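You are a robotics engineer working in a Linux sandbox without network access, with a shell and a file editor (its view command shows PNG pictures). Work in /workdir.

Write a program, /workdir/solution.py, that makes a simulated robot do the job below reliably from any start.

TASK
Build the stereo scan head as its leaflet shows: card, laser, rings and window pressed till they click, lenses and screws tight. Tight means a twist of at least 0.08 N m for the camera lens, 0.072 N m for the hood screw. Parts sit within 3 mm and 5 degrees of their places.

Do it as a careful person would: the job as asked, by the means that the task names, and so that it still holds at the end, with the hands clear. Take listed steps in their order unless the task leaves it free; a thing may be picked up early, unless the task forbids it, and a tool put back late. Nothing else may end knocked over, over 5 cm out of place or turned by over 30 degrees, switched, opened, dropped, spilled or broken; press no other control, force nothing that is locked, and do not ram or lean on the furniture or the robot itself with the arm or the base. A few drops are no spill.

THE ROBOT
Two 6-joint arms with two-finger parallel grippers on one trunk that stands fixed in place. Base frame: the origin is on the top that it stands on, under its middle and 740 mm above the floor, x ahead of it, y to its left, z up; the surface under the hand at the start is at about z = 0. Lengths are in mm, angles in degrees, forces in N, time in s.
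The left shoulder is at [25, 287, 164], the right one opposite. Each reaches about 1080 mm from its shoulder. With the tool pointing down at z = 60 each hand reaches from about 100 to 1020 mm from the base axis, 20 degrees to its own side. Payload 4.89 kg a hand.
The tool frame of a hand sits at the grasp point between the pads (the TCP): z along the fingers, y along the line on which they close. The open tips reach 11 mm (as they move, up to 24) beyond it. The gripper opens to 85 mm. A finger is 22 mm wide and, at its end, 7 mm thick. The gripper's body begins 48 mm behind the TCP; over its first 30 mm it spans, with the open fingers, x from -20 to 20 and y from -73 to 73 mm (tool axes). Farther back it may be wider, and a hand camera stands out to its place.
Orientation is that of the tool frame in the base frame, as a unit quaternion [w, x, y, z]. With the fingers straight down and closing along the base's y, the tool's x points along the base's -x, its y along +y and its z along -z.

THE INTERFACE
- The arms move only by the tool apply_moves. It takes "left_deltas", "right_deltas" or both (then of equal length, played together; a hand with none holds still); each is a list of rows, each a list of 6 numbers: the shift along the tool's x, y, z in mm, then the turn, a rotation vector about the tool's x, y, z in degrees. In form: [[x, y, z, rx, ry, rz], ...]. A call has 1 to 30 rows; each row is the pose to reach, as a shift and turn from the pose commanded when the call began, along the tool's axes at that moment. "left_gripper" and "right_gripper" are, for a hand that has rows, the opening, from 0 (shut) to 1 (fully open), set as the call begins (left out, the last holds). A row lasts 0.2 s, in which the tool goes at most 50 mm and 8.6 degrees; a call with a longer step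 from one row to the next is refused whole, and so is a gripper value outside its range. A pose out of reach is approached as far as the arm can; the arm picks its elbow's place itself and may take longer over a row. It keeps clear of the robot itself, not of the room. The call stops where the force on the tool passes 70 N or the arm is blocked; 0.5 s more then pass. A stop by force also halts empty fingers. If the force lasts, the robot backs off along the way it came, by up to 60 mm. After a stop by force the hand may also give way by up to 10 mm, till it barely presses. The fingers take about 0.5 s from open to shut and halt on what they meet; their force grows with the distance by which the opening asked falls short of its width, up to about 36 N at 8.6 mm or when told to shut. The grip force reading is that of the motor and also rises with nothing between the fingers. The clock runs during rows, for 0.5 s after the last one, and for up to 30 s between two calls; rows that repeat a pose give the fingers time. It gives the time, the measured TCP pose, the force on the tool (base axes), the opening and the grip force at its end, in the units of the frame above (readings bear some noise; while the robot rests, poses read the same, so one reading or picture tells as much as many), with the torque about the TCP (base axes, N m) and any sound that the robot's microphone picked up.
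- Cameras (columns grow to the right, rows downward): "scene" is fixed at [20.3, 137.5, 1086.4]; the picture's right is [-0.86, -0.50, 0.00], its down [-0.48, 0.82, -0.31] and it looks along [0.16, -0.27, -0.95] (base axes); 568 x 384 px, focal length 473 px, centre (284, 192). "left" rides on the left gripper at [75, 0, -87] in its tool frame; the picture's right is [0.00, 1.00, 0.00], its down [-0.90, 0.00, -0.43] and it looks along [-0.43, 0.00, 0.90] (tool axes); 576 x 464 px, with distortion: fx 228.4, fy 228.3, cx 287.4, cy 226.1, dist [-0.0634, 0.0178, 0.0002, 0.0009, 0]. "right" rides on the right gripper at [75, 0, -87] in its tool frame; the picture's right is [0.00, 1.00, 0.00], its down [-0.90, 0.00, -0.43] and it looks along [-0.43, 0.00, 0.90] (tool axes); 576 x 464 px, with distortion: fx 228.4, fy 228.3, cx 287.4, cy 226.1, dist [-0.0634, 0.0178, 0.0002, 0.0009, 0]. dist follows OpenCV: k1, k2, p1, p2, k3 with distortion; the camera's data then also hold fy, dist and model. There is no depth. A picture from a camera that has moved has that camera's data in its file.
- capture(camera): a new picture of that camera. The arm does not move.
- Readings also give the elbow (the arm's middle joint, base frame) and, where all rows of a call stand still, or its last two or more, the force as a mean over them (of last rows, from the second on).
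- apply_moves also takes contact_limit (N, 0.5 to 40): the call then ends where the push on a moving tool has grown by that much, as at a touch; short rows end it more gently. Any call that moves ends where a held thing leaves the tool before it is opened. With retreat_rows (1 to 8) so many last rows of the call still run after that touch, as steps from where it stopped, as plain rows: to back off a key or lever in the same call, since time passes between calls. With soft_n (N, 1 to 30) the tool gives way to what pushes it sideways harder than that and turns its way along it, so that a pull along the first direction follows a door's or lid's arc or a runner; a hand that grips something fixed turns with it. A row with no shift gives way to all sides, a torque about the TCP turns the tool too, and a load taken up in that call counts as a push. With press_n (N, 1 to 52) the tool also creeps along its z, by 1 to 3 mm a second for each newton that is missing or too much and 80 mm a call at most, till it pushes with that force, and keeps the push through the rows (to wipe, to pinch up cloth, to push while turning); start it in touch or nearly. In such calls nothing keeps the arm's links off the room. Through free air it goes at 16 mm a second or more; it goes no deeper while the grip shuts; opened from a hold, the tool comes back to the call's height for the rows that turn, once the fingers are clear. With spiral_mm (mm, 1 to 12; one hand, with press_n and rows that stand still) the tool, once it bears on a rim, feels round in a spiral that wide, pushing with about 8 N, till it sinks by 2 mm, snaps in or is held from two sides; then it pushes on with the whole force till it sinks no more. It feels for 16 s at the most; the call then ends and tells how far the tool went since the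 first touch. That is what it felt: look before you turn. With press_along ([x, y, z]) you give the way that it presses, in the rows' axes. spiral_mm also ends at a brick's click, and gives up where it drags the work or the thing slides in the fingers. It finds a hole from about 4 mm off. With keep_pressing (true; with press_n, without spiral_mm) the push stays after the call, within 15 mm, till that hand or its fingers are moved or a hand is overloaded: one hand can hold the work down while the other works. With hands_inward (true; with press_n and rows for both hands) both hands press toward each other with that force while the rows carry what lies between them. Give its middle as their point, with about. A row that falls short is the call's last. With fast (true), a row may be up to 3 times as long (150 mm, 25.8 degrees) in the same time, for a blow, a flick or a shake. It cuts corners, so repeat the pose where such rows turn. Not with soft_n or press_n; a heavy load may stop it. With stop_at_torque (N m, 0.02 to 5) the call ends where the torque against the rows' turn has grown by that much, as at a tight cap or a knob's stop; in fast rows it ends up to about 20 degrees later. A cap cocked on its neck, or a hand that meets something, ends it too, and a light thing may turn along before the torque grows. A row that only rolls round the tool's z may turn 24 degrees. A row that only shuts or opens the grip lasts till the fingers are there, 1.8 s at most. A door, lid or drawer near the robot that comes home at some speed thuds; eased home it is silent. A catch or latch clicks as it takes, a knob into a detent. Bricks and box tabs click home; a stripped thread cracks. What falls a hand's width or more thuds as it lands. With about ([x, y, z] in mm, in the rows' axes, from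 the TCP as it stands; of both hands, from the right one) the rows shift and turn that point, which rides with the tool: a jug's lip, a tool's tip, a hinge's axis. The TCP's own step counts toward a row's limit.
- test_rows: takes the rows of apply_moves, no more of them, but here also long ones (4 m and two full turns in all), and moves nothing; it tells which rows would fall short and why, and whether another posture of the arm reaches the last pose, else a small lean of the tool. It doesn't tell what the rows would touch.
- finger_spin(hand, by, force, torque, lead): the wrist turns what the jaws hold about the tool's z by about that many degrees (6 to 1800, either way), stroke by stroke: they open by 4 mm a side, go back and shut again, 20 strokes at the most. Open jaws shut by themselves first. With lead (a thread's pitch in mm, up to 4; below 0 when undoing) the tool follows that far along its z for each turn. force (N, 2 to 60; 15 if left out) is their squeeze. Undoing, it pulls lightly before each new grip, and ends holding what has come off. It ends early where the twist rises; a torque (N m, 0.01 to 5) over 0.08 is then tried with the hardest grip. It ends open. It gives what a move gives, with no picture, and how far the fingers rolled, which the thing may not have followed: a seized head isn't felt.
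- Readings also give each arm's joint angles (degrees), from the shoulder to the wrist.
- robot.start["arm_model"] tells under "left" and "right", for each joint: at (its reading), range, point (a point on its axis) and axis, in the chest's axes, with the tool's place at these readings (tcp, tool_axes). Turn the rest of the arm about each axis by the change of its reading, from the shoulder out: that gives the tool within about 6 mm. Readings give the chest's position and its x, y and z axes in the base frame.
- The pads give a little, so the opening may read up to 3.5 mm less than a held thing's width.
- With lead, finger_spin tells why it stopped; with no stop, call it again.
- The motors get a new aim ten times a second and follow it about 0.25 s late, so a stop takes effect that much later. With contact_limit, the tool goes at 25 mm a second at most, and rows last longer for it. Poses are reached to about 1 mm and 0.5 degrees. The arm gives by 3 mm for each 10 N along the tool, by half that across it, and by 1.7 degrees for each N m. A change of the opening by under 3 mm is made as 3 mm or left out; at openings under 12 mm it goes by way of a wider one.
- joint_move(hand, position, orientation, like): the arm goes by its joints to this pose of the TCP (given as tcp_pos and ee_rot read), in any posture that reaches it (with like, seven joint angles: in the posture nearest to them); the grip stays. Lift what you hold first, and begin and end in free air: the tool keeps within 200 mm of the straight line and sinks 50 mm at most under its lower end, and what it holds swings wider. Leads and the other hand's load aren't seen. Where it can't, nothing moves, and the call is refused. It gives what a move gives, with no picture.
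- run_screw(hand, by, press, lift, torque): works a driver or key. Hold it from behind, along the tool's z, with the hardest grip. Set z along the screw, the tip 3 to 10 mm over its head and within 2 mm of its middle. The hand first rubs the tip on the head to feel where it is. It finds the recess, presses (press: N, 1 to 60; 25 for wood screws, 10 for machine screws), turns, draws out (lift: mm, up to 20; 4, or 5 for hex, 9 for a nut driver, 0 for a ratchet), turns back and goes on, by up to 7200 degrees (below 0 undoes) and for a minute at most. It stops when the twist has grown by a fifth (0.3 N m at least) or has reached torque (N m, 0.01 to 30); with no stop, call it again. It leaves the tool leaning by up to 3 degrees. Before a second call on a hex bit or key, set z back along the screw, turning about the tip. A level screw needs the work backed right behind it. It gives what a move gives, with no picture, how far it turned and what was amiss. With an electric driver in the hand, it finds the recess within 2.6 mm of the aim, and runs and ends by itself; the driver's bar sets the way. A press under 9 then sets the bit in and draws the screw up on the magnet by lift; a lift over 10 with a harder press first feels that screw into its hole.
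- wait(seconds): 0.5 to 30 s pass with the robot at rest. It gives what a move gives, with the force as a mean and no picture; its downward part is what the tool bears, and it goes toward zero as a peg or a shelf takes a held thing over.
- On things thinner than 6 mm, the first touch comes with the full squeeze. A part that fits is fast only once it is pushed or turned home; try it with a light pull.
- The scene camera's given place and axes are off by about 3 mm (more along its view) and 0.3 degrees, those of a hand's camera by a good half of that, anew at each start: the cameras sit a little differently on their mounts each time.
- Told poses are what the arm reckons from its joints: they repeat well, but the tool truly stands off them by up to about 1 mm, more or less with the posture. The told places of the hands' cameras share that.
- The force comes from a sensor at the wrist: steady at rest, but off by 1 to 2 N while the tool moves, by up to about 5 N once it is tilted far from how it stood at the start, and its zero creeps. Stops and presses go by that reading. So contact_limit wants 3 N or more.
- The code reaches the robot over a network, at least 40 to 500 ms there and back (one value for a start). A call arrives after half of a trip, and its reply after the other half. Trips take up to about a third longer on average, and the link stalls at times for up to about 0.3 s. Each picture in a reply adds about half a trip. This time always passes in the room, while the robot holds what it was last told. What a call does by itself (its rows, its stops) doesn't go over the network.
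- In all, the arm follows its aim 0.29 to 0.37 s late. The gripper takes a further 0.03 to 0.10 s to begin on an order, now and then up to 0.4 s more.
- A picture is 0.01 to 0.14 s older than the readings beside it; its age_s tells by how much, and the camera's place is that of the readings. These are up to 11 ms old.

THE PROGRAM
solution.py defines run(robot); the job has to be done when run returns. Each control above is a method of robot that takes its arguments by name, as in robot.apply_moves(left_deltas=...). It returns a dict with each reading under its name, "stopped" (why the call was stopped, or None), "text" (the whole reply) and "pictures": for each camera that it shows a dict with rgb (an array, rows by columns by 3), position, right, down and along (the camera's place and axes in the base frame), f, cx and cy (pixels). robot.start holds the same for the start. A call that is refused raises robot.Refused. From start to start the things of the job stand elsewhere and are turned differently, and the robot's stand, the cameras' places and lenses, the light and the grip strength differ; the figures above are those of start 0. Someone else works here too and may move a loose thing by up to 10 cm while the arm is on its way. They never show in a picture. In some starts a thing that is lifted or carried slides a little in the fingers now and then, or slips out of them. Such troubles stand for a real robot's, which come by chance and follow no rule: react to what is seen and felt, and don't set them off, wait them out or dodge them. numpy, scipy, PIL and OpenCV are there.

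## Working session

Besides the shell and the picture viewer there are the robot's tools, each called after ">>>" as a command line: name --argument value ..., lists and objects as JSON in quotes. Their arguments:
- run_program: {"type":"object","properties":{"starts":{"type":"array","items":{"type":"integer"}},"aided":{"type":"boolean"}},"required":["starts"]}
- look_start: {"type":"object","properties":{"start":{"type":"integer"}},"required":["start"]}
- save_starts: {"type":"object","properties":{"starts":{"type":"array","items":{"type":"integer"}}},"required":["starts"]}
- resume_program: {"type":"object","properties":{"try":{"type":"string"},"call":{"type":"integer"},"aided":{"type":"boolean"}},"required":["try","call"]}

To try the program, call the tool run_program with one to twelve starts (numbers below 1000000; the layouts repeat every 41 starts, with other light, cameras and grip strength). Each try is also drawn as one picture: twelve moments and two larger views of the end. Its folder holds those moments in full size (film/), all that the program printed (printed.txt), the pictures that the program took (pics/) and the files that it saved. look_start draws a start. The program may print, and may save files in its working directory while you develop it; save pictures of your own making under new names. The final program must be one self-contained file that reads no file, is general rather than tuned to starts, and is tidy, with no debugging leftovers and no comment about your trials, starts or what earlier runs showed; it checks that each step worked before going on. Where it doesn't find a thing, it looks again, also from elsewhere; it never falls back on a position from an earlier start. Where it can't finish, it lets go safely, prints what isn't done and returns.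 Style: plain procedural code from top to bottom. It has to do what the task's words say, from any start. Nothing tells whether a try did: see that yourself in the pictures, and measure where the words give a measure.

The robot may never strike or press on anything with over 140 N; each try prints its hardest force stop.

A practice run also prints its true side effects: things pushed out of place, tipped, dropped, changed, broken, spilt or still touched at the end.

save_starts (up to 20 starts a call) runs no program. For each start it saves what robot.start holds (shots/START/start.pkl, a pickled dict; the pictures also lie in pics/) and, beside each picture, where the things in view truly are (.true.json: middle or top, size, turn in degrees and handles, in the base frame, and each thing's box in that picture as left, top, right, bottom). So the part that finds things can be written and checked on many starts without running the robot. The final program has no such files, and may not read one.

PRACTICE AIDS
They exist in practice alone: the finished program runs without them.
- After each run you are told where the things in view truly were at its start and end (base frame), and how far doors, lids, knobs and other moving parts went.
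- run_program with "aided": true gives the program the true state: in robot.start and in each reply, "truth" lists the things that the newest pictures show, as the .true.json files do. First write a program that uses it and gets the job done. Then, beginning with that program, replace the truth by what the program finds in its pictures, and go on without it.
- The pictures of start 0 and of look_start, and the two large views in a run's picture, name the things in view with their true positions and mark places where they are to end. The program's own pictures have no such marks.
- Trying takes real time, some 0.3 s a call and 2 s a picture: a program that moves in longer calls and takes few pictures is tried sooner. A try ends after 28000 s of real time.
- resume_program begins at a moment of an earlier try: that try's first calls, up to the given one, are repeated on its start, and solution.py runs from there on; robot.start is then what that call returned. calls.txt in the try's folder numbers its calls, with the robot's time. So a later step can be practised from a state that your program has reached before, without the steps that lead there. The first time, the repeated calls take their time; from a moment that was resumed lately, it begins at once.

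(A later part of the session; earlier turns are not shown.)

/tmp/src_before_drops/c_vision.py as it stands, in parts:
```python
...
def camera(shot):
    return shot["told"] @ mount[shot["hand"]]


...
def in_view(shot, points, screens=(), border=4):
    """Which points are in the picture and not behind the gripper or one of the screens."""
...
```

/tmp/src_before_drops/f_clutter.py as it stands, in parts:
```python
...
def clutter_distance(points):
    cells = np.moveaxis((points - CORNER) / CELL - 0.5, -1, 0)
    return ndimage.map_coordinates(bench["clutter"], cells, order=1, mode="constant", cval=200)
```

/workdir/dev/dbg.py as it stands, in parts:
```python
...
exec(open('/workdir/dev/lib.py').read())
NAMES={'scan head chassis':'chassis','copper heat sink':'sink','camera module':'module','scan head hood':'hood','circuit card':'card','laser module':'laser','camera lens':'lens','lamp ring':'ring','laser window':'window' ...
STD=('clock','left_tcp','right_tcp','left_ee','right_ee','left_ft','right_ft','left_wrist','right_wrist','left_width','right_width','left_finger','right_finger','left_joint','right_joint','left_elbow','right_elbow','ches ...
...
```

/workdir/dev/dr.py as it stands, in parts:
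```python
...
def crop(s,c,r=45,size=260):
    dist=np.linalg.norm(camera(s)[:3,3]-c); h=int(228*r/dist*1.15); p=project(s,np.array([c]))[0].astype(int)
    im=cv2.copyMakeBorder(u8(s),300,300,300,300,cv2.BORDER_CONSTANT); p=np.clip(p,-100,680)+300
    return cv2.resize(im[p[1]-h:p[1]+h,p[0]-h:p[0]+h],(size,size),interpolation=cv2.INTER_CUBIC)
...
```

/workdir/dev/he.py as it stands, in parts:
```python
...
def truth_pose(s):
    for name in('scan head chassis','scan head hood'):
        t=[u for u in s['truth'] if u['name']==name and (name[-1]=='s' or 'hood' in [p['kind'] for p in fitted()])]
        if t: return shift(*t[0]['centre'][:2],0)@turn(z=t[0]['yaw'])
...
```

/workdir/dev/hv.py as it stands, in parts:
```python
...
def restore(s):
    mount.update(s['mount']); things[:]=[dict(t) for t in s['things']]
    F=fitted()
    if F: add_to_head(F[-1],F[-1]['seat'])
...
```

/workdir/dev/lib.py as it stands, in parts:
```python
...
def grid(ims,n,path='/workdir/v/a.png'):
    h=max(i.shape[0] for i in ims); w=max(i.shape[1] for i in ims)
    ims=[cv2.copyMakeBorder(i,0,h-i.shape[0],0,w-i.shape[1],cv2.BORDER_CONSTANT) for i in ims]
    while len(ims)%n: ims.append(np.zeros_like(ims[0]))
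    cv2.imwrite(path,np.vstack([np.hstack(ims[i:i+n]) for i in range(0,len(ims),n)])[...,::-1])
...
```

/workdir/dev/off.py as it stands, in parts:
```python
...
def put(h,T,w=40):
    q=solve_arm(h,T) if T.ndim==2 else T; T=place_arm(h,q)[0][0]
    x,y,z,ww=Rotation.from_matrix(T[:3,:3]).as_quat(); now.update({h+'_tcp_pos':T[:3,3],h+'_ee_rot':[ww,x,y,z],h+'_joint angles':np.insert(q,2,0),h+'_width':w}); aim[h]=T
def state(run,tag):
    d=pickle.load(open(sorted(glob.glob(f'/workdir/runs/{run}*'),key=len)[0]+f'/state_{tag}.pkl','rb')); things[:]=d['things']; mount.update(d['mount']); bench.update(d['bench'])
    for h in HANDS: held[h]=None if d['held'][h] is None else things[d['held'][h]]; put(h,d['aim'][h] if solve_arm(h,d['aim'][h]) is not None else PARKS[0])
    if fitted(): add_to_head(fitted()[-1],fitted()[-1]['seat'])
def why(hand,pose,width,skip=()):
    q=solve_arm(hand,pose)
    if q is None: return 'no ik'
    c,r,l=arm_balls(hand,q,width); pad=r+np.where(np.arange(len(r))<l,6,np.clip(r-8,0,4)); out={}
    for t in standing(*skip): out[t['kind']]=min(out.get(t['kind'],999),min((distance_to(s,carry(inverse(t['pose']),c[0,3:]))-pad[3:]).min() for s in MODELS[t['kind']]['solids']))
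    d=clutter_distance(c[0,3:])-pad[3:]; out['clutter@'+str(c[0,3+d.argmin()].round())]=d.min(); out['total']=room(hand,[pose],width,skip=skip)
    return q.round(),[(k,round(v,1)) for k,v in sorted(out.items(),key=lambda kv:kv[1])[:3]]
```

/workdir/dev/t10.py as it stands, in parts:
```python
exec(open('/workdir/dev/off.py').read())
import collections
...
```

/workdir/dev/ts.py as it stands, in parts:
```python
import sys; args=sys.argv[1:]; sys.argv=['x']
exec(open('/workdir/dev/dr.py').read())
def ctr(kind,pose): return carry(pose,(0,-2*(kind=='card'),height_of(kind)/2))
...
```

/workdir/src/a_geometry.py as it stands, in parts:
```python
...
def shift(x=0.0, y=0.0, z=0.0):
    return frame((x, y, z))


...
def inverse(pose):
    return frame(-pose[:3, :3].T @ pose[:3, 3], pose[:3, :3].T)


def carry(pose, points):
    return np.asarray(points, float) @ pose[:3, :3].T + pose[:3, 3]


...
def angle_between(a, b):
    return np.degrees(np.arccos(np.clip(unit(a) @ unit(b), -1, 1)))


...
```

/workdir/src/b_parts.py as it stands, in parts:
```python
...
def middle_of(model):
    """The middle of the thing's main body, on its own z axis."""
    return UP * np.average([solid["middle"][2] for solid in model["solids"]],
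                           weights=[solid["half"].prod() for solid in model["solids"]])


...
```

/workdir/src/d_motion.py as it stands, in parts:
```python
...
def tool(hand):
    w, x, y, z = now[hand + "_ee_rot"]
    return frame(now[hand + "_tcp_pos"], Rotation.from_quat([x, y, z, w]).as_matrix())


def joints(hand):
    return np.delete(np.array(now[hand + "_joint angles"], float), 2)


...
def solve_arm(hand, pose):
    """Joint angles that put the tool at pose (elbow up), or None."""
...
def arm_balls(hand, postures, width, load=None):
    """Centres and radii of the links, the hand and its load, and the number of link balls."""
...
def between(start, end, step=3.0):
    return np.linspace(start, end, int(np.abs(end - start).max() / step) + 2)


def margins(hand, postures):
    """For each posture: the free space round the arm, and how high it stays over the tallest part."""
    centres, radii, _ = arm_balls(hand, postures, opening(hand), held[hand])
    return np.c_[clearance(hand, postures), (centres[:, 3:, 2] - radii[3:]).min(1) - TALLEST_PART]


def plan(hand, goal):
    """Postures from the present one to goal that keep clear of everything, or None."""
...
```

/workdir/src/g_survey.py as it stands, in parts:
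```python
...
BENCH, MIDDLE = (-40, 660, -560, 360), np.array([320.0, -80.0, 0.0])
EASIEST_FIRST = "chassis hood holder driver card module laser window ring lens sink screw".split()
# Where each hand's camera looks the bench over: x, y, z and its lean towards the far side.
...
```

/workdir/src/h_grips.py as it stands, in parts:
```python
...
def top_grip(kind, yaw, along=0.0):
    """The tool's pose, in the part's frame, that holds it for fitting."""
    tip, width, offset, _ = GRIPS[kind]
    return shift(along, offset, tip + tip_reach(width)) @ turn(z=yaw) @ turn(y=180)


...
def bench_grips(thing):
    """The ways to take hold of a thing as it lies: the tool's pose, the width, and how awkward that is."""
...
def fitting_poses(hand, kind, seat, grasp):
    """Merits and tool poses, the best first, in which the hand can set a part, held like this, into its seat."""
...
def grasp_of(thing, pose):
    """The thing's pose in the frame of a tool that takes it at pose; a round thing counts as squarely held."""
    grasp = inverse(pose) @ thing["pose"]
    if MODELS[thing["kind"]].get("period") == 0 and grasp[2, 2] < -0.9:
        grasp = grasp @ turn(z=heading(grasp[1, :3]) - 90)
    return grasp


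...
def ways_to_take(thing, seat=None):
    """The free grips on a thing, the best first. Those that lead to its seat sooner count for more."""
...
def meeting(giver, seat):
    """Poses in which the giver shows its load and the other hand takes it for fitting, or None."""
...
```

```bash
cd /workdir; grep -n "no free way" runs/038_start1/log.txt | head -2; n=$(grep -n "no free way" runs/038_start1/log.txt | head -1 | cut -d: -f1); sed -n "$((n-22)),$((n+8))p" runs/038_start1/log.txt | cut -c1-210; cat dev/off.py dev/hv.py dev/show.py dev/dr.py; grep -n "^def " dev/lib.py
```

```text
425:  > TROUBLE the left hand finds no free way
427:  > TROUBLE the left hand finds no free way
#317 596.0 apply_moves {'right_deltas': 2} r:[276.9, -341.3, 212.8] F[0.5, 1.0, 0.1] w9.5 stops so far: 1, the hardest at 70 N 
#318 snap right by survey
#319 599.0 apply_moves {'right_deltas': 11} r:[438.3, -483.2, 466.4] F[-0.1, 1.1, 0.3] w9.5 stops so far: 1, the hardest at 70 N 
  > head 1.02 1 2113 [ 1.35  0.39  0.    0.    0.   -0.32]
  > found hood 0.93 [361.   -63.17   0.  ] [0. 0. 1.] False [0. 0.]
  > found holder 0.88 [ 342.91 -281.53    0.  ] [0. 0. 1.] False [0. 0.]
  > found driver 0.76 [ 455.11 -126.8     3.69] [-0.07  1.    0.07] False [0. 0.]
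  > found module 0.83 [105.2  110.33   0.  ] [0. 0. 1.] False [0. 0.]
  > found module 0.71 [171.72 135.96  14.3 ] [-0.91  0.41  0.  ] False [0. 0.]
  TRUE module [105.0, 110.0, 18.0] t 0 e[0 0 0] t0 e[51 33 -4] t90
  TRUE module [154.0, 143.0, 15.0] t 90 e[-49 -33   3] t0 e[ 2  0 -1] t90
  > found laser 0.82 [ 528.76 -314.67   10.  ] [-1.    0.06  0.  ] False [0. 0.]
  > found window 0.82 [ 187.33 -210.41    0.  ] [0. 0. 1.] False [0. 0.]
  > found ring 0.77 [418.13 130.76   0.  ] [0. 0. 1.] False [0. 0.]
  > found ring 0.72 [338.87 198.39   0.  ] [0. 0. 1.] False [0. 0.]
  > found lens 0.82 [223.45 116.83  12.  ] [ 0.69 -0.72  0.05] False [0. 0.]
  > found lens 0.74 [142.1  58.3  12. ] [ 0.32 -0.95  0.05] False [0. 0.]
  > found sink 0.84 [241.35   9.44   0.  ] [0. 0. 1.] False [0. 0.]
  > found screw 0.82 [ 413.79 -179.06    1.98] [0.81 0.58 0.11] False [0. 0.]
  > found screw 0.78 [ 157.62 -338.      1.98] [-0.04  0.99  0.11] False [0. 0.]
#320 629.8 apply_moves {'left_deltas': 1, 'left_gripper': 0.10588235294117647} l:[437.8, 482.8, 466.8] F[1.1, -0.6, 0.0] w9.5 left_mean force: [1.09, -0.65, -0.03] | right_mean force: [-0.19, 1.26, 0.46] | stop
#321 638.6 apply_moves {'right_deltas': 22} r:[18.9, -577.8, 727.3] F[0.0, 1.1, 0.3] w9.5 stops so far: 1, the hardest at 70 N 
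  > TROUBLE the left hand finds no free way
#322 646.7 apply_moves {'left_deltas': 1, 'left_gripper': 0.10588235294117647} l:[437.8, 482.8, 466.8] F[1.0, -0.8, -0.1] w9.5 left_mean force: [1.1, -0.63, -0.06] | right_mean force: [0.01, 1.04, 0.41] | stops
  > TROUBLE the left hand finds no free way
#323 658.0 apply_moves {'left_deltas': 1, 'left_gripper': 0.10588235294117647} l:[437.8, 482.8, 466.8] F[1.3, -0.9, 0.1] w9.5 left_mean force: [1.07, -0.72, -0.03] | right_mean force: [0.1, 1.01, 0.31] | stops 
  > TROUBLE the left hand finds no free way
#324 668.4 apply_moves {'left_deltas': 1, 'left_gripper': 0.10588235294117647} l:[437.8, 482.8, 466.8] F[1.1, -0.6, 0.1] w9.5 left_mean force: [1.05, -0.71, 0.04] | right_mean force: [0.07, 0.93, 0.35] | stops 
  > TROUBLE the left hand finds no free way
#325 678.2 apply_moves {'left_deltas': 1, 'left_gripper': 0.10588235294117647} l:[437.8, 482.8, 466.8] F[1.0, -0.6, 0.1] w9.5 left_mean force: [1.13, -0.68, 0.01] | right_mean force: [0.02, 0.95, 0.37] | stops 
  > TROUBLE the left hand finds no free way
"""offline: load a saved state"""
exec(open('/workdir/dev/lib.py').read())
def note(*a): print('  >',*[np.round(x,2) if isinstance(x,(float,np.floating,np.ndarray)) else x for x in a])
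def put(h,T,w=40):
    q=solve_arm(h,T) if T.ndim==2 else T; T=place_arm(h,q)[0][0]
    x,y,z,ww=Rotation.from_matrix(T[:3,:3]).as_quat(); now.update({h+'_tcp_pos':T[:3,3],h+'_ee_rot':[ww,x,y,z],h+'_joint angles':np.insert(q,2,0),h+'_width':w}); aim[h]=T
def state(run,tag):
    d=pickle.load(open(sorted(glob.glob(f'/workdir/runs/{run}*'),key=len)[0]+f'/state_{tag}.pkl','rb')); things[:]=d['things']; mount.update(d['mount']); bench.update(d['bench'])
    for h in HANDS: held[h]=None if d['held'][h] is None else things[d['held'][h]]; put(h,d['aim'][h] if solve_arm(h,d['aim'][h]) is not None else PARKS[0])
    if fitted(): add_to_head(fitted()[-1],fitted()[-1]['seat'])
def why(hand,pose,width,skip=()):
    q=solve_arm(hand,pose)
    if q is None: return 'no ik'
    c,r,l=arm_balls(hand,q,width); pad=r+np.where(np.arange(len(r))<l,6,np.clip(r-8,0,4)); out={}
    for t in standing(*skip): out[t['kind']]=min(out.get(t['kind'],999),min((distance_to(s,carry(inverse(t['pose']),c[0,3:]))-pad[3:]).min() for s in MODELS[t['kind']]['solids']))
    d=clutter_distance(c[0,3:])-pad[3:]; out['clutter@'+str(c[0,3+d.argmin()].round())]=d.min(); out['total']=room(hand,[pose],width,skip=skip)
    return q.round(),[(k,round(v,1)) for k,v in sorted(out.items(),key=lambda kv:kv[1])[:3]]
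exec(open('/workdir/dev/lib.py').read())
def restore(s):
    mount.update(s['mount']); things[:]=[dict(t) for t in s['things']]
    F=fitted()
    if F: add_to_head(F[-1],F[-1]['seat'])
def true_head(s):
    t=[u for u in s['truth'] if u['name'] in('scan head chassis',)]
    return t and (t[0]['centre'][:2],t[0]['yaw'])
if __name__=='__main__' and sys.argv[0].endswith('hv.py'):
    ims=[]
    for s in lsh(sys.argv[1]):
        if s['by']=='line_up' and (len(sys.argv)<3 or str(s['n']) in sys.argv[2].split(',')):
            restore(s); pose,share,count=fit(MODELS['head'],head_pose(),[s],(3,3,0,0,0,2),reaches=(7,4,2.5,2),screens=s['load'])
            print(s['n'],round(share,2),count,pose[:2,3],round(heading(pose[:3,0]),1),true_head(s))
            ims.append(overlay(s,[(MODELS['head'],pose)],s=2,half=(150,170),screens=s['load']))
    grid(ims[:6],3)
"""show.py RUN n1,n2,.. [scale] : snaps with believed things overlaid"""
exec(open('/workdir/dev/hv.py').read().split("if __name__")[0])
ims=[]; sc=float(sys.argv[3]) if len(sys.argv)>3 else 1
for s in lsh(sys.argv[1],[int(x) for x in sys.argv[2].split(',')]):
    restore(s); im=cv2.resize(u8(s)[:380],None,fx=sc,fy=sc,interpolation=cv2.INTER_CUBIC)
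    for t in things:
        if len(sys.argv)>4 and t['kind'] not in sys.argv[4]: continue
        e=visible_edges(MODELS[t['kind']],t['pose'],s,spacing=3)
        for p in (project(s,carry(t['pose'],e[:,:3])) if len(e) else []): cv2.circle(im,tuple((((p+0.5)*sc-0.5)*16).astype(int)),10,(255,0,255),-1,cv2.LINE_AA,4)
    cv2.putText(im,f"{s['n']} {s['hand']} {s['by']}",(5,18),0,0.55,(255,0,0),2); ims.append(im)
grid(ims,min(len(ims),2 if sc>=1 else 3))
exec(open('/workdir/dev/hv.py').read().split("if __name__")[0])
def drops(kind=None,pat='037'):
    for run in sorted(glob.glob(f'/workdir/runs/{pat}*')):
        if not os.path.exists(run+'/drops.pkl'): continue
        for d in pickle.load(open(run+'/drops.pkl','rb')):
            if d['truth'] and kind in (None,d['kind']):
                d['run']=os.path.basename(run); d['shots']=lsh(d['run'],d['ns']); yield d
def crop(s,c,r=45,size=260):
    dist=np.linalg.norm(camera(s)[:3,3]-c); h=int(228*r/dist*1.15); p=project(s,np.array([c]))[0].astype(int)
    im=cv2.copyMakeBorder(u8(s),300,300,300,300,cv2.BORDER_CONSTANT); p=np.clip(p,-100,680)+300
    return cv2.resize(im[p[1]-h:p[1]+h,p[0]-h:p[0]+h],(size,size),interpolation=cv2.INTER_CUBIC)
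if sys.argv[0].endswith('dr.py'):
    ims=[]
    for kind in sys.argv[1].split(','):
      for d in drops(kind):
        restore(d['shots'][0]); c=np.array(d['truth']['centre'])
        for s in best_shots(d['shots'],c,3)[:int(sys.argv[3])] or d['shots'][:1]:
            im=crop(s,c,float(sys.argv[2]),200); cv2.putText(im,f"{d['run'][9:]} t{d['truth']['tilt']} z{c[2]:.0f}",(3,14),0,0.5,(255,0,255),1); ims.append(im)
    grid(ims,7)
4:def grid(ims,n,path='/workdir/v/a.png'):
9:def u8(shot): return np.clip(shot['layers'][...,:3]/4096*225,0,255).astype(np.uint8)
10:def overlay(shot,items,s=3,half=None,at=None,screens=()):
25:def rect(shot,T,xr,yr,s,tick=10):
35:def oldshots(run):
37:def lsh(run,n=None):
46:def groups(model,pose,shots):
```

```bash
cd /workdir; grep -n "passed its limit\|70 N" runs/038_start1/log.txt | grep -v "stops so far: 1, the hardest at 70 N $" | grep STOP | head -3 | cut -c1-330; n=$(grep -n "STOP:.*force" runs/038_start1/log.txt | head -1 | cut -d: -f1); sed -n "$((n-8)),$((n+6))p" runs/038_start1/log.txt | cut -c1-170; cat > /tmp/t.py <<'E'
exec(open('/workdir/dev/off.py').read())
state('038_start1','2')
put('left',PARKS[0],9.5); put('right',PARKS[1],9.5)
print(why('left',tool('left'),9.5))
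c,r,l=arm_balls('left',joints('left'),9.5)
d=clutter_distance(c[0])-r
print(np.c_[c[0],r,d][np.argsort(d)[:4]].round())
P=bench['points']; Q=P[(P[:,2]>200)&(P[:,0]<450)]; print(len(Q)); 
from collections import Counter
print(Counter(map(tuple,(Q//40*40).astype(int))).most_common(12))
E
python3 /tmp/t.py
```

```text
197:#151 306.0 apply_moves {'right_deltas': 1, 'right_gripper': 0.0} r:[453.9, -335.6, 22.8] F[0.9, 0.4, 1.2] w37.3 left_mean force: [0.93, -0.33, -0.08] | right_mean force: [-1.87, 0.97, 8.91] | stops so far: 1, the hardest at 70 N | stopped in row 1 (right hand): the force on the tool passed its limit at 70 N (the readings are
216:#166 337.5 apply_moves {'left_deltas': 10, 'contact_limit': 3.5} l:[187.6, -96.0, 61.9] F[0.7, 0.0, -0.2] w5.6 stops so far: 1, the hardest at 70 N | stopped in row 7 (left hand): the force on the tool changed by as much as was asked; the commanded pose now lies on the row's line, as far along as the tool got STOP:stopped in
229:#176 353.0 apply_moves {'left_deltas': 13, 'contact_limit': 3} l:[187.8, -98.0, 66.5] F[0.4, -0.6, 0.8] w0.0 stops so far: 1, the hardest at 70 N | stopped in row 12 (left hand): the force on the tool changed by as much as was asked; the commanded pose now lies on the row's line, as far along as the tool got STOP:stopped in 
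#85 145.6 apply_moves {'left_deltas': 5, 'contact_limit': 5} l:[188.2, -75.5, 36.2] F[0.8, -0.4, -0.1] w66.4  
#86 147.4 apply_moves {'left_deltas': 6, 'contact_limit': 3} l:[188.3, -75.5, 28.3] F[1.1, 0.2, 0.4] w66.4  
  > short 0.14 [-0.07 -0.3  -0.14 -0.11  0.12 -0.27]
#87 149.1 apply_moves {'left_deltas': 1, 'left_gripper': 0.0} l:[188.3, -75.5, 28.4] F[1.3, 0.1, 0.4] w51.1 left_mean force: [1.17, 0.16, 0.6] | right_mean force: [-0.4, 
  > rose 0.1
#88 150.8 apply_moves {'left_deltas': 5} l:[188.0, -74.9, 81.9] F[0.5, 0.5, -4.2] w51.1  
#89 155.2 apply_moves {'left_deltas': 9} l:[180.2, -79.8, 83.0] F[0.6, 0.5, -4.0] w51.1  
#90 157.5 apply_moves {'left_deltas': 4, 'contact_limit': 5} l:[180.4, -80.1, 42.3] F[1.0, 0.2, -3.8] w51.1  
#91 159.8 apply_moves {'left_deltas': 7, 'contact_limit': 3} l:[180.4, -80.2, 28.4] F[0.4, 0.3, -2.6] w51.1 stopped in row 7 (left hand): the force on the tool changed by
#92 160.9 apply_moves {'left_deltas': 1, 'left_gripper': 0.7658823529411765} l:[180.4, -80.3, 28.4] F[0.1, 0.4, 0.2] w65.5 left_mean force: [0.19, 0.54, -0.28] | right_me
#93 162.5 apply_moves {'left_deltas': 5} l:[180.0, -80.0, 78.6] F[0.5, -0.3, -0.2] w65.5  
#94 164.0 apply_moves {'left_deltas': 1, 'left_gripper': 0.10588235294117647} l:[180.0, -80.1, 78.7] F[0.7, -0.3, -0.3] w7.9 left_mean force: [0.7, -0.19, -0.21] | right_
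#95 167.5 apply_moves {'left_deltas': 14} l:[194.8, -105.4, 169.8] F[0.5, 0.4, -0.7] w7.9  
#96 snap left by look_round
  > close chassis [0.86 0.77 0.86 0.77 0.86 0.78] 0.4 [-0.38  0.43  0.    0.    0.    0.04]
(array([-30., -15.,  85.,  70.,  90.,   0.]), [('clutter@[136. 288. 164.]', np.float64(41.2)), ('total', np.float64(41.2)), ('module', np.float64(116.0))])
[[136. 288. 164.  64.  47.]
 [ 60. 420.  44.  72.  50.]
 [118. 320. 164.  64.  60.]
 [116. 293. 221.  54.  66.]]
0
[]
```

```bash
cd /workdir; cat > /tmp/t.py <<'E'
exec(open('/workdir/dev/off.py').read())
state('038_start1','2')
put('left',PARKS[0],9.5); put('right',PARKS[1],9.5)
print([ (t['kind'],t['state']) for t in things if t['state']!='loose'], held)
w=[t for t in things if t['kind']=='window'][0]
way=[x for x in ways_to_take(w) if x['hand']=='left'][0]; g=solve_arm('left',way['pose']@shift(z=-50)); print(g, margins('left',np.array([joints('left'),g])))
print(margins('left',between(joints('left'),g,8)).round())
print(plan('left',g))
E
python3 /tmp/t.py; grep -n "apply_moves.*left_deltas" runs/038_start1/log.txt | tail -40 | cut -c1-120 | head -12; python3 - <<'E'
import glob,pickle
s=pickle.load(open(sorted(glob.glob('/workdir/runs/038_start1/sh/*.pkl'))[-1],'rb')); print(s['n'], s['tools']['left'].round(2))
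E
tail -5 runs/038_start1/calls.txt | cut -c1-200
```

```text
[('chassis', 'fitted'), ('card', 'fitted'), ('hood', 'fitted')] {'left': None, 'right': None}
[ 66.55  28.58  95.23 123.82  90.    66.55] [[41.15 52.  ]
 [37.14  4.54]]
[[ 41.  52.]
 [ 22.  52.]
 [  5.  52.]
 [ -8.  52.]
 [-16.  52.]
 [-16.  52.]
 [-10.  52.]
 [ -1.  52.]
 [ 14.  52.]
 [ 28.  52.]
 [ 44.  52.]
 [ 50.  52.]
 [ 50.  40.]
 [ 37.   5.]]
None
350:#264 544.3 apply_moves {'left_deltas': 1, 'left_gripper': 0.10588235294117647} l:[196.1, 124.7, 84.8] F[1.1, 0.8, 0.
351:#265 547.6 apply_moves {'left_deltas': 13} l:[437.3, 166.3, 361.8] F[-1.5, 0.2, -0.3] w9.5 stops so far: 1, the hard
353:#267 548.7 apply_moves {'left_deltas': 2} l:[437.1, 120.2, 361.6] F[-0.5, -0.1, 0.5] w9.5 stops so far: 1, the harde
355:#269 550.9 apply_moves {'left_deltas': 7} l:[463.8, 156.6, 213.2] F[0.7, -0.3, 0.2] w9.5 stops so far: 1, the hardes
357:#271 552.1 apply_moves {'left_deltas': 2} l:[463.7, 112.0, 213.0] F[0.6, 0.4, -0.4] w9.5 stops so far: 1, the hardes
359:#273 553.8 apply_moves {'left_deltas': 5} l:[410.2, 22.9, 212.7] F[0.7, -0.1, -0.6] w9.5 stops so far: 1, the hardes
361:#275 555.0 apply_moves {'left_deltas': 2} l:[410.4, -21.9, 213.3] F[0.4, -0.4, -0.3] w9.5 stops so far: 1, the harde
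363:#277 556.8 apply_moves {'left_deltas': 5} l:[328.2, 0.7, 213.3] F[0.6, -0.3, -0.4] w9.5 stops so far: 1, the hardest
365:#279 557.9 apply_moves {'left_deltas': 2} l:[327.5, -44.1, 213.1] F[0.9, 0.2, -0.2] w9.5 stops so far: 1, the hardes
367:#281 559.9 apply_moves {'left_deltas': 6} l:[180.8, 14.0, 213.1] F[0.9, -0.3, -0.5] w9.5 stops so far: 1, the hardes
369:#283 561.1 apply_moves {'left_deltas': 2} l:[179.9, -31.7, 212.8] F[0.6, -0.1, 0.2] w9.5 stops so far: 1, the hardes
371:#285 563.9 apply_moves {'left_deltas': 10} l:[140.6, 242.8, 212.9] F[1.2, -0.2, -0.2] w9.5 stops so far: 1, the hard
411 [[ -0.87  -0.5   -0.   437.6 ]
 [ -0.5    0.87   0.   482.9 ]
 [  0.     0.    -1.   466.8 ]
 [  0.     0.     0.     1.  ]]
419 1051.2 s apply_moves
420 1060.9 s apply_moves
421 1070.5 s apply_moves
422 1080.5 s apply_moves
423 1094.5 s apply_moves
```

```bash
cd /workdir; cat >> /tmp/t.py <<'E'
q=between(joints('left'),g,8)[4]; c,r,l=arm_balls('left',q,9.5); d=clutter_distance(c[0])-r
print(np.c_[np.arange(len(r)),c[0],r,d][np.argsort(d)[:4]].round())
P=bench['points']; k=np.argmin(d); Q=P[np.linalg.norm(P-c[0,k],axis=1)<r[k]+25]; print(len(Q),Q.min(0),Q.max(0))
state('038_start1','1'); P=bench['points'];Q=P[np.linalg.norm(P-c[0,k],axis=1)<r[k]+25]; print(len(Q))
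E
python3 /tmp/t.py | tail -7; python3 dev/show.py 038_start1 286,288,290,292 0.8
```

```text
None
[[  5.  61. 268. 164.  64. -10.]
 [  4.  61. 305. 164.  64.  26.]
 [  6.  59. 282. 223.  54.  42.]
 [  2.  60. 420.  44.  72.  50.]]
385 [  9.42 206.05 109.39] [ 60.87 267.65 161.43]
0
```

View /workdir/v/a.png

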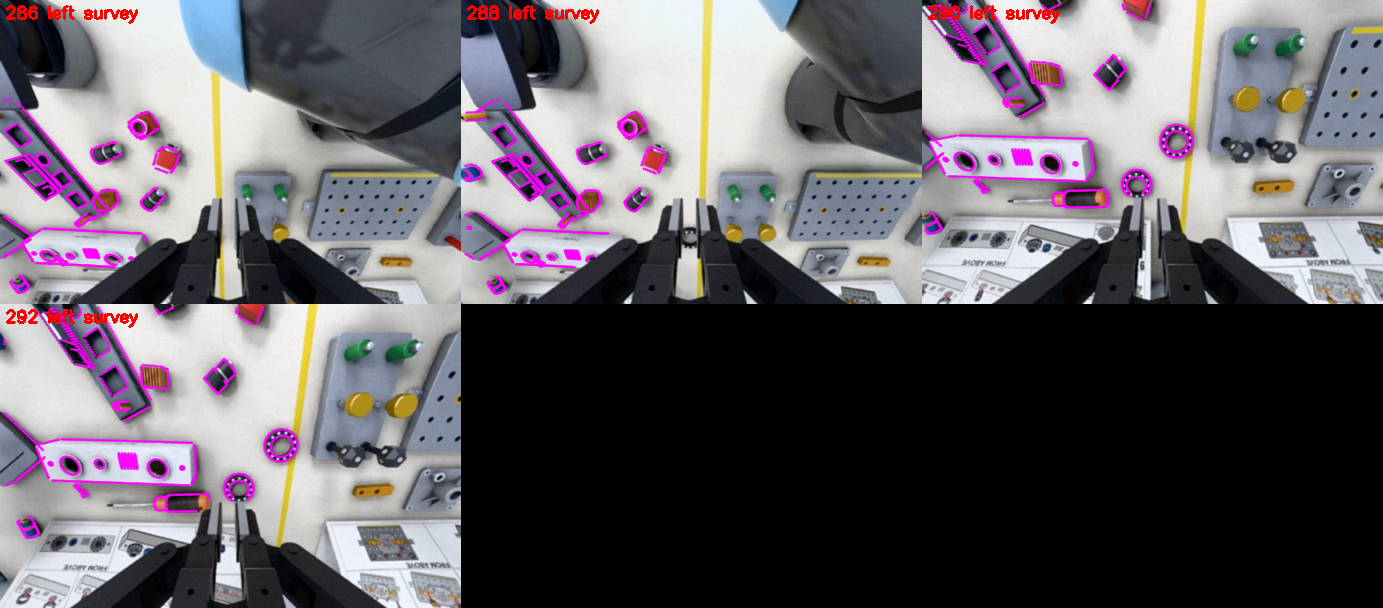

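```bash
cd /workdir; n=$(grep -n "handover \[ -0.02" runs/038_start1/log.txt | cut -d: -f1); sed -n "$((n-14)),$((n+8))p" runs/038_start1/log.txt | sed 's/stops so far: 1, the hardest at 70 N//; s/apply_moves//; s/left_mean.*//' | cut -c1-150; for s in 4 10; do echo "-- $s"; dev/sm 038_start$s 'head |touch|rose|calib|short -0|close (hol|cha)' 120 | sed -n '/===== 2 sink/,/RESULT sink/p'; done
```

```text
#226 snap left by approach
  > close module [0.73 0.74] 0.7 [ 0.32  0.48  0.    0.   -0.    0.05]
#227 473.6  {'left_deltas': 1} l:[192.7, 126.3, 78.6] F[1.6, -0.1, -0.1] w44.5  
#228 475.6  {'left_deltas': 5, 'contact_limit': 5} l:[172.6, 135.1, 53.0] F[1.5, -0.1, 0.2] w44.5  
#229 477.4  {'left_deltas': 6, 'contact_limit': 3} l:[168.0, 137.3, 46.4] F[2.0, -0.3, -0.3] w44.5  
  > short -0.44 [-0.53  0.43  0.14 -0.17 -0.05 -0.11]
#230 478.5  {'left_deltas': 1, 'left_gripper': 0.0} l:[168.0, 137.3, 46.4] F[1.8, -0.1, 0.3] w28.8 
  > rose 0.0
#231 480.1  {'left_deltas': 5} l:[197.6, 124.5, 89.0] F[1.4, -0.2, -0.6] w28.8  
#232 481.3  {'right_deltas': 1, 'right_gripper': 0.5011764705882353} r:[441.5, -480.5, 468.7] F[0.3, 1.2, -0.3] w42.8 
#233 486.9  {'left_deltas': 24} l:[259.4, -148.3, 145.0] F[0.7, -1.0, 0.1] w28.8  
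#234 490.8  {'right_deltas': 16} r:[303.8, -236.7, 139.9] F[-0.1, -1.2, -3.3] w42.8  
#235 491.8  {'right_deltas': 2} r:[289.1, -213.9, 138.7] F[-0.9, -0.9, -2.3] w42.8  
#236 493.0  {'right_deltas': 5, 'contact_limit': 5} r:[287.5, -210.1, 138.4] F[-0.4, -0.8, -3.0] w42.8  | stopped in row 3 (right hand): the force on 
  > handover [ -0.02  -1.06 -19.    -0.22  -0.04   0.09]
#237 493.9  {'right_deltas': 1, 'right_gripper': 0.5011764705882353} r:[287.6, -210.2, 138.4] F[-0.2, -0.8, -3.0] w42.8 
#238 494.9  {'right_deltas': 2} r:[303.8, -237.2, 139.7] F[0.3, -1.3, -2.9] w42.8  
  > TROUBLE the right hand missed the module
#239 500.4  {'left_deltas': 23} l:[167.1, 137.7, 102.7] F[0.8, -0.3, -0.2] w28.8  
#240 502.8  {'left_deltas': 4, 'contact_limit': 5} l:[167.5, 137.5, 61.1] F[1.6, -0.4, -0.3] w28.8  
#241 504.8  {'left_deltas': 7, 'contact_limit': 3} l:[167.7, 137.5, 48.5] F[1.4, 0.1, 0.5] w28.8  | stopped in row 7 (left hand): the force on the too
#242 505.8  {'left_deltas': 1, 'left_gripper': 0.5035294117647059} l:[167.7, 137.5, 48.5] F[1.2, 0.0, 0.0] w42.8 
#243 507.5  {'left_deltas': 5} l:[197.2, 124.8, 86.9] F[1.7, 0.4, -0.2] w42.8  
-- 4
===== 2 sink 148
 > way sink right 10.37 False 41 20.0
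 > close sink [0.92 0.94 0.92] 0.93 [ 0.29 -0.59 0. 0. 0. 91.15]
 > INJECT sink [ 438.48 -412.56 115.5 ] 27
 > TROUBLE the sink slipped out of the right hand
 TRUE sink [422.0, -531.0, 17.0] t 180 e[ 1 -1 0] t0
 TRUE sink [422.0, -531.0, 17.0] t 180 e[ 1 -1 0] t180
 > way sink left 30.4 False 41 40.0
 > close sink [0.89 0.75 0.74 0.73 0.45 0.33 0.27 0.26] 0.9 [-0.31 -0.75 0. 0. 0. -0.35]
 > short 0.27 [-0.34 -0.24 -0.06 -0.1 -0.08 0.11]
 > way sink right 32.93 False 41 40.0
 > close sink [0.83 0.51 0.47 0.39 0.35 0.29 0.2 ] 0.8 [-0.42 1.44 0. -0. 0. -0.52]
 > short 0.07 [-0.07 0.19 -0.03 -0.15 0.08 -0.04]
 > way sink right 19.71 False 41 40.0
 > close sink [0.8 0.8 0.77 0.74 0.5 0.42 0.31] 0.79 [-1.01 -0.36 0. -0. -0. 0.44]
 > way sink left 18.96 False 41 40.0
 > close sink [0.78 0.71 0.46 0.39 0.39 0.36 0.28] 0.83 [-1.6 -0.32 0. 0. 0. -0.96]
 > way sink left 12.3 False 41 20.0
 > close sink [0.83 0.82 0.82 0.82 0.81 0.48 0.48 0.47 0.47] 0.97 [-0.63 0.27 0. 0. -0. 0.02]
 > way sink right 12.16 False 41 20.0
 > close sink [0. 0.85 0.3 ] 0.73 [-53.49 -13.81 -0. 0. -0. 88.75]
 > way sink right 33.13 False 41 40.0
 > close sink [0.65 0.69 0.65] 0.86 [-0.3 0.51 0. -0. -0. 1.82]
 > way sink right 19.87 False 41 40.0
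 > close sink [0.61 0.73 0.66] 0.88 [ 1.45 1.03 0. 0. 0. -1.35]
 > way sink right 12.43 False 41 20.0
 > close sink [0.87 0.87 0.86] 0.9 [ 1.5 -2.42 0. 0. 0. -1.01]
 > short 0.19 [-0.46 -0.3 -0.37 -0.11 -0.23 0.08]
 > way sink left 11.76 False 41 20.0
 > close sink [0.86 0.86 0.85 0.85 0.85 0.49 0.49 0.47 0.46] 0.97 [ 1.47 0.28 0. 0. -0. 0.56]
 > way sink right 12.17 False 41 20.0
 > close sink [0.89 0.92 0.89] 0.92 [ 1.72 2.44 0. 0. 0. -89.8 ]
 > way sink right 33.14 False 41 40.0
 > close sink [0.62 0.69 0.64] 0.73 [ 1.16 -0.98 0. 0. -0. 89.76]
 > way sink right 11.87 False 41 20.0
 > close sink [0.92 0.96 0.92] 0.92 [ 1.92 1.29 0. -0. 0. -90.22]
 > way sink right 33.13 False 41 40.0
 > close sink [0.62 0.71 0.64 0.36] 0.74 [ 0.7 -0.97 0. -0. -0. 90.67]
 > short 0.17 [-0.2 -0.44 -0.39 -0.01 -0.21 0.09]
 > RESULT sink False
-- 10
===== 2 sink 156
 > way sink left 59.23 True 41 0.0
 > close sink [0.89 0.9 0.88] 0.86 [ 0.82 -1.01 0. 0. 0. 1.23]
 > way sink left 59.28 True 41 0.0
 > close sink [0.76 0.81 0.77 0.37] 0.87 [ 0.41 0.15 0. -0. -0. -90.2 ]
 > short 0.1 [-0.45 -0.11 -0.1 -0.11 -0.12 0.21]
 > INJECT sink [ 260.73 -205.52 144.85] 28
 > TROUBLE the sink slipped out of the left hand
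 TRUE sink [269.0, -380.0, 13.0] t 90 e[ 0 -1 0] t90
 TRUE sink [269.0, -380.0, 13.0] t 90 e[ 0 -1 0] t90
 > way sink right 6.2 False 41 20.0
 > close sink [0.92 0.91 0.94 0.93 0.54 0.3 ] 0.94 [ 0.1 0. 1.01 0. -1.76 -0. ]
 > short 0.09 [-0.28 0.32 -0.2 -0.12 0.18 -0.04]
 > way sink left 26.7 False 41 0.0
 > close sink [0.83 0.83 0.83 0.82 0.57 0.34] 0.87 [ 0.31 0. -0.53 0. -1.32 -0. ]
 > way sink left 16.35 False 41 0.0
 > close sink [0.81 0.8 0.85 0.8 0.56 0.34] 0.86 [ 0.15 0. -0.18 -0. 0.19 0. ]
 > short 0.2 [ 0.09 0.4 -0.2 0. 0. 0.01]
 > way sink left 12.45 False 41 20.0
 > close sink [0.77 0.81 0.8 0.61 0.36 0.13] 0.89 [ 0. -0. 34.82 -0. 178.44 0. ]
 > way sink left 10.65 False 41 20.0
 > close sink [0.82 0.83 0.83 0.83 0.29 0.27] 0.89 [-0.57 0. 1.16 -0. 1.25 0. ]
 > way sink right 8.76 False 41 20.0
 > close sink [0.8 0.78 0.8 0.78 0.32 0.28] 0.91 [ 0.16 0. 0.33 -0. 0.49 0. ]
 > way sink right 5.82 False 41 40.0
 > close sink [0.83 0.85 0.85 0.83 0.57 0.25] 0.85 [ 0.54 0. -2.97 -0. 0.03 0. ]
 > way sink left 5.42 False 41 40.0
 > close sink [0.86 0.88 0.88 0.86 0.58 0.27] 0.89 [-0.4 0. 0.35 0. -0.12 -0. ]
 > way sink left -0.72 False 41 0.0
 > close sink [0.86 0.87 0.87 0.86 0.4 0.25] 0.94 [-0.96 0. 0.77 0. -0.09 -0. ]
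 > way sink left -1.56 False 41 20.0
 > close sink [0.89 0.88 0.86 0.83 0.34 0.25] 0.92 [ 0.14 0. 1.43 -0. 0.13 0. ]
 > way sink left -0.52 False 41 0.0
 > close sink [0.85 0.87 0.87 0.85 0.55 0.21] 0.97 [ -0.37 -0. 33.32 -0. 179.53 0. ]
 > way sink left 10.56 False 41 20.0
 > close sink [0.83 0.85 0.81 0.81 0.6 0.16] 0.88 [ 0.28 -0. 34.66 0. -179.14 -0. ]
 > way sink left -4.38 False 50.2 0.0
 > close sink [0.86 0.84 0.85 0.84 0.32] 0.83 [-0.29 -0. 1.02 0. -0.78 -0. ]
 > handover [-0. 0.52 0.33 0.1 0.13 0.11]
 > RESULT sink False
```

```bash
cd /workdir; cat > dev/ck.py <<'E'
"""ck.py RUN kind [n0 n1]: crops of the approach/near shots round a kind, with truth and twins' mottling"""
exec(open('/workdir/dev/dr.py').read().split("if sys.argv")[0])
NAMES={'copper heat sink':'sink','camera module':'module','circuit card':'card','laser module':'laser','camera lens':'lens','lamp ring':'ring','laser window':'window','hood screw':'screw','scan head hood':'hood'}
kind=sys.argv[2]; lo,hi=(int(sys.argv[3]),int(sys.argv[4])) if len(sys.argv)>4 else (0,9999); R=float(sys.argv[5]) if len(sys.argv)>5 else 32; ims=[]
for s in lsh(sys.argv[1]):
    if not lo<=s['n']<=hi or s['by']=='survey': continue
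    restore(s); tr=s['truth']; tr=tr['things'] if isinstance(tr,dict) else tr or []
    L=[t for t in things if t['kind']==kind and t['state']=='loose']
    if not L: continue
    t=min(L,key=lambda t:np.linalg.norm(t['pose'][:3,3]-s['tool'][:3,3])); c=carry(t['pose'],middle_of(MODELS[kind]))
    U=[u for u in tr if NAMES.get(u['name'])==kind]; u=min(U,key=lambda u:np.linalg.norm(c-u['centre'])) if U else None
    if u: c=np.array(u['centre'],float)
    if not in_view(s,c[None])[0] or np.linalg.norm(camera(s)[:3,3]-c)>260: continue
    im=crop(s,c,R,190); cv2.putText(im,f"{s['n']} {s['by'][:4]} b{angle_between(t['pose'][:3,2],UP):.0f} t{u and u['tilt']}",(3,14),0,0.45,(255,0,255),1); ims.append(im)
grid(ims[:28],7)
E
python3 dev/ck.py 038_start4 sink 148 330
```

```text
(no output)
```

View /workdir/v/a.png

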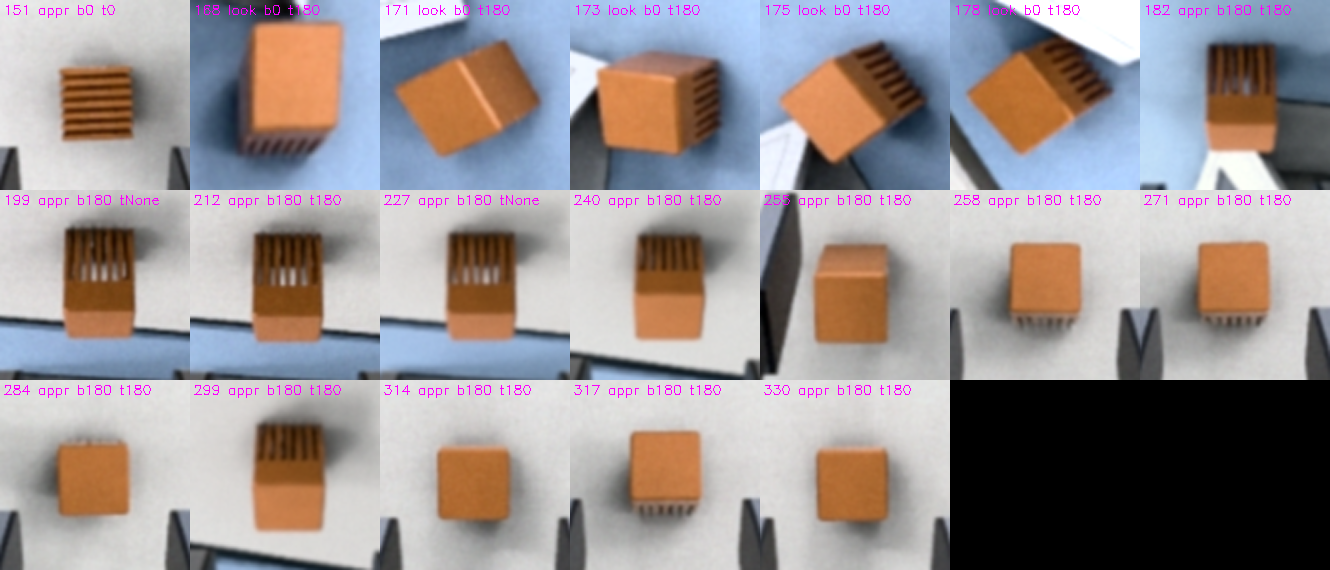

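```bash
cd /workdir; cat > /tmp/t.py <<'E'
exec(open('/workdir/dev/off.py').read())
import time
for run in ('038_start4','038_start10'):
  state(run,'1')
  seat=STEPS[1][1]; s=[t for t in things if t['kind']=='sink'][0]
  print(run,[ (h,[bool(fitting_poses(h,'sink',seat,inverse(top_grip('sink',y)))) for y in (0,90)]) for h in HANDS])
  for rest in MODELS['sink']['rests'][1:]:
    s.update(pose=shift(350,-250,0)@rest,state='loose'); held.update(left=None,right=None)
    for h in HANDS: put(h,PARKS[0])
    for pose,width,awk in bench_grips(s):
        if awk>4: continue
        out=[]
        for h in HANDS:
            s.update(grasp=grasp_of(s,pose),width=width,state='held'); held.update(left=None,right=None); held[h]=s
            t=time.time(); m=meeting(h,seat); out.append((h,m is not None,round(time.time()-t,1)))
        print(rest[2,:3].round(),round(awk,1),s['grasp'][1,:3].round(1),s['grasp'][2,:3].round(1),out)
E
python3 /tmp/t.py
```

```text
038_start4 [('left', [False, True]), ('right', [False, True])]
[-1.  0.  0.] 0.0 [0. 1. 0.] [1. 0. 0.] [('left', True, 0.1), ('right', True, 0.1)]
[-1.  0.  0.] 3.0 [-0. -1. -0.] [ 1.  0. -0.] [('left', True, 0.1), ('right', True, 0.1)]
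[-0.  1.  0.] 0.0 [ 1.  0. -0.] [ 0. -1.  0.] [('left', False, 0.0), ('right', False, 0.0)]
[-0.  1.  0.] 3.0 [-1. -0. -0.] [ 0. -1. -0.] [('left', False, 0.0), ('right', False, 0.0)]
[ 0.  0. -1.] 0.0 [ 0. -1. -0.] [ 0.6 -0.   0.8] [('left', True, 0.7), ('right', True, 0.3)]
[ 0.  0. -1.] 0.0 [-1. -0. -0.] [ 0.  -0.6  0.8] [('left', False, 0.0), ('right', False, 0.0)]
[ 0.  0. -1.] 0.0 [-0.  1.  0.] [-0.6 -0.   0.8] [('left', True, 0.7), ('right', True, 0.3)]
[ 0.  0. -1.] 0.0 [1. 0. 0.] [-0.   0.6  0.8] [('left', False, 0.0), ('right', False, 0.0)]
[ 0.  0. -1.] 0.0 [ 0. -1. -0.] [-0.6 -0.   0.8] [('left', True, 0.7), ('right', True, 0.3)]
[ 0.  0. -1.] 0.0 [-1. -0. -0.] [-0.   0.6  0.8] [('left', False, 0.0), ('right', False, 0.0)]
[ 0.  0. -1.] 0.0 [-0.  1.  0.] [ 0.6 -0.   0.8] [('left', True, 0.7), ('right', True, 0.4)]
[ 0.  0. -1.] 0.0 [1. 0. 0.] [ 0.  -0.6  0.8] [('left', False, 0.0), ('right', False, 0.0)]
038_start10 [('left', [False, True]), ('right', [False, True])]
[-1.  0.  0.] 0.0 [0. 1. 0.] [1. 0. 0.] [('left', True, 0.1), ('right', True, 0.1)]
[-1.  0.  0.] 3.0 [-0. -1. -0.] [ 1.  0. -0.] [('left', True, 0.1), ('right', True, 0.1)]
[-0.  1.  0.] 0.0 [ 1.  0. -0.] [ 0. -1.  0.] [('left', False, 0.0), ('right', False, 0.0)]
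[-0.  1.  0.] 3.0 [-1. -0. -0.] [ 0. -1. -0.] [('left', False, 0.0), ('right', False, 0.0)]
[ 0.  0. -1.] 0.0 [ 0. -1. -0.] [ 0.6 -0.   0.8] [('left', True, 0.6), ('right', True, 0.4)]
[ 0.  0. -1.] 0.0 [-1. -0. -0.] [ 0.  -0.6  0.8] [('left', False, 0.0), ('right', False, 0.0)]
[ 0.  0. -1.] 0.0 [-0.  1.  0.] [-0.6 -0.   0.8] [('left', True, 0.6), ('right', True, 0.4)]
[ 0.  0. -1.] 0.0 [1. 0. 0.] [-0.   0.6  0.8] [('left', False, 0.0), ('right', False, 0.0)]
[ 0.  0. -1.] 0.0 [ 0. -1. -0.] [-0.6 -0.   0.8] [('left', True, 0.6), ('right', True, 0.4)]
[ 0.  0. -1.] 0.0 [-1. -0. -0.] [-0.   0.6  0.8] [('left', False, 0.0), ('right', False, 0.0)]
[ 0.  0. -1.] 0.0 [-0.  1.  0.] [ 0.6 -0.   0.8] [('left', True, 0.6), ('right', True, 0.4)]
[ 0.  0. -1.] 0.0 [1. 0. 0.] [ 0.  -0.6  0.8] [('left', False, 0.0), ('right', False, 0.0)]
```

```bash
cd /workdir; python3 dev/ck.py 038_start1 module 185 262 36; grep "found module" runs/038_start1/log.txt | head -8; dev/sm 038_start5 'head |touch|rose|calib|close (hol|cha)|TRUE held' 125 | sed -n '/===== 1 card/,$p'
```

```text
  > found module 0.85 [ 87.17 191.75   0.  ] [0. 0. 1.] False [0. 0.]
  > found module 0.81 [105.61 110.09   0.  ] [0. 0. 1.] False [0. 0.]
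  > found module 0.69 [ 34.59 261.68  14.3 ] [ 0.92 -0.4   0.  ] False [0. 0.]
  > found module 0.8 [ 47.93 254.88  35.5 ] [ 0. -0. -1.] True [0. 0.]
  > found module 0.83 [105.2  110.33   0.  ] [0. 0. 1.] False [0. 0.]
  > found module 0.71 [171.72 135.96  14.3 ] [-0.91  0.41  0.  ] False [0. 0.]
===== 1 card 80
 > way card left 56.21 True 21.6 0.0
 > close card [0.29 0.71 0. 0.16] 0.89 [ 0.79 -0.94 0. 0. 0. -0.06]
 > short 0.37 [-0.4 0.75 -0.37 0.08 0.08 -0.07]
 > INJECT card [ 325.43 -138.75 105.88] 0
 > TROUBLE the card slipped out of the left hand
 TRUE card [348.0, -198.0, 10.0] t 90 e[-1 1 1] t91
 TRUE card [348.0, -198.0, 10.0] t 90 e[-1 1 1] t89
 > way card left 14.75 False 53.4 16.39
 > close card [0.88] 0.9 [-0.48 0.18 -0.44 0.09 -0.04 0.57]
 > short -0.14 [-0.03 -0.12 0.16 0.01 0.03 -0.17]
 > TROUBLE the left hand missed the card
 > way card right 13.53 False 53.4 16.96
 > close card [0.82] 0.9 [-0.75 -0.1 6.17 -1.1 -3.92 -0.54]
 > short -0.28 [ 0.83 -0.07 0.05 -0.25 -0.02 0.08]
 > TROUBLE the right hand missed the card
 TRUE card [337.0, -194.0, 9.0] t 90
 TRUE card [337.0, -194.0, 9.0] t 90 e[-59 133 14] t0
 TRUE card [337.0, -194.0, 9.0] t 90 e[-1 0 0] t89
 TRUE card [337.0, -194.0, 9.0] t 90 e[0 1 1] t91
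 > RESULT card False
===== 1 module 265
 > way module right 18.2 False 44.6 0.0
 > close module [0.83 0.8 ] 0.79 [ 0.11 -1.28 0. 0. 0. 0.89]
 > short -0.55 [ 0.07 -0.08 0.55 -0.16 0.02 0.1 ]
 > INJECT module [403.91 85.16 107.53] 55
 > TROUBLE the module slipped out of the right hand
 TRUE module [183.0, -63.0, 18.0] t 0 e[101 281 0] t0
 TRUE module [284.0, 217.0, 18.0] t 0 e[0 1 0] t0
 TRUE module [284.0, 217.0, 18.0] t 0 e[0 1 0] t0
 > way module left 16.56 False 44.6 0.0
 > close module [0.82 0.81] 0.75 [ 0.1 0.02 0. 0. 0. -0.65]
 > short 0.45 [-0.15 0.11 -0.45 -0. 0. -0.21]
 > way module right 18.08 False 44.6 0.0
 > close module [0.84 0.84] 0.82 [ 1.38 -0.55 0. 0. 0. 0.23]
 > short 0.05 [-0.09 0.13 -0.05 -0.01 -0.26 -0.27]
 > way module left 18.01 False 44.6 0.0
 > close module [0.87 0.88] 0.85 [ 0.01 0.64 0. 0. 0. -0.14]
 > short 0.05 [-0.51 -0.39 -0.05 0.11 0.2 -0.31]
 > way module left 11.87 False 44.6 20.0
 > close module [0.93 0.91] 0.92 [ 0.5 -1.19 0. 0. 0. -0.83]
 > short -0.58 [-0.18 0.82 0.55 0.05 0.23 0.04]
 > probe [0. 0.] [ 1.2 -0.41] 3.0
 > top -2.62
 > fitted module -2.62
 > TROUBLE the module does not sit as it should
 > way module left 12.54 False 44.6 20.0
 > close module [0.93] 0.9 [ 0.07 -0.84 0.03 0.07 0.17 -0.1 ]
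 > short -0.53 [-0.07 -0.69 0.53 -0.02 0.04 -0.11]
 > way module left 12.59 False 44.6 20.0
 > close module [0.95 0.96] 0.95 [-0.95 -0.14 0. 0. 0. -0.27]
 > short -0.78 [ 0.17 0.11 0.89 0.26 -0.19 0.3 ]
 > probe [0. 0.] [ 3.28 -0.01] 9.9
 > probe [0. 0.] [3.3 0.09] 3.1
 > top -3.12
 > fitted module -3.12
 > TROUBLE the module does not sit as it should
 TRUE card [337.0, -194.0, 9.0] t 90 e[-1 1 1] t89
 TRUE module [180.0, -41.0, 18.0] t 0 e[-1 0 0] t0
 TRUE module [256.0, -119.0, 24.0] t 0 e[-77 78 -6] t0
 > RESULT module False
```

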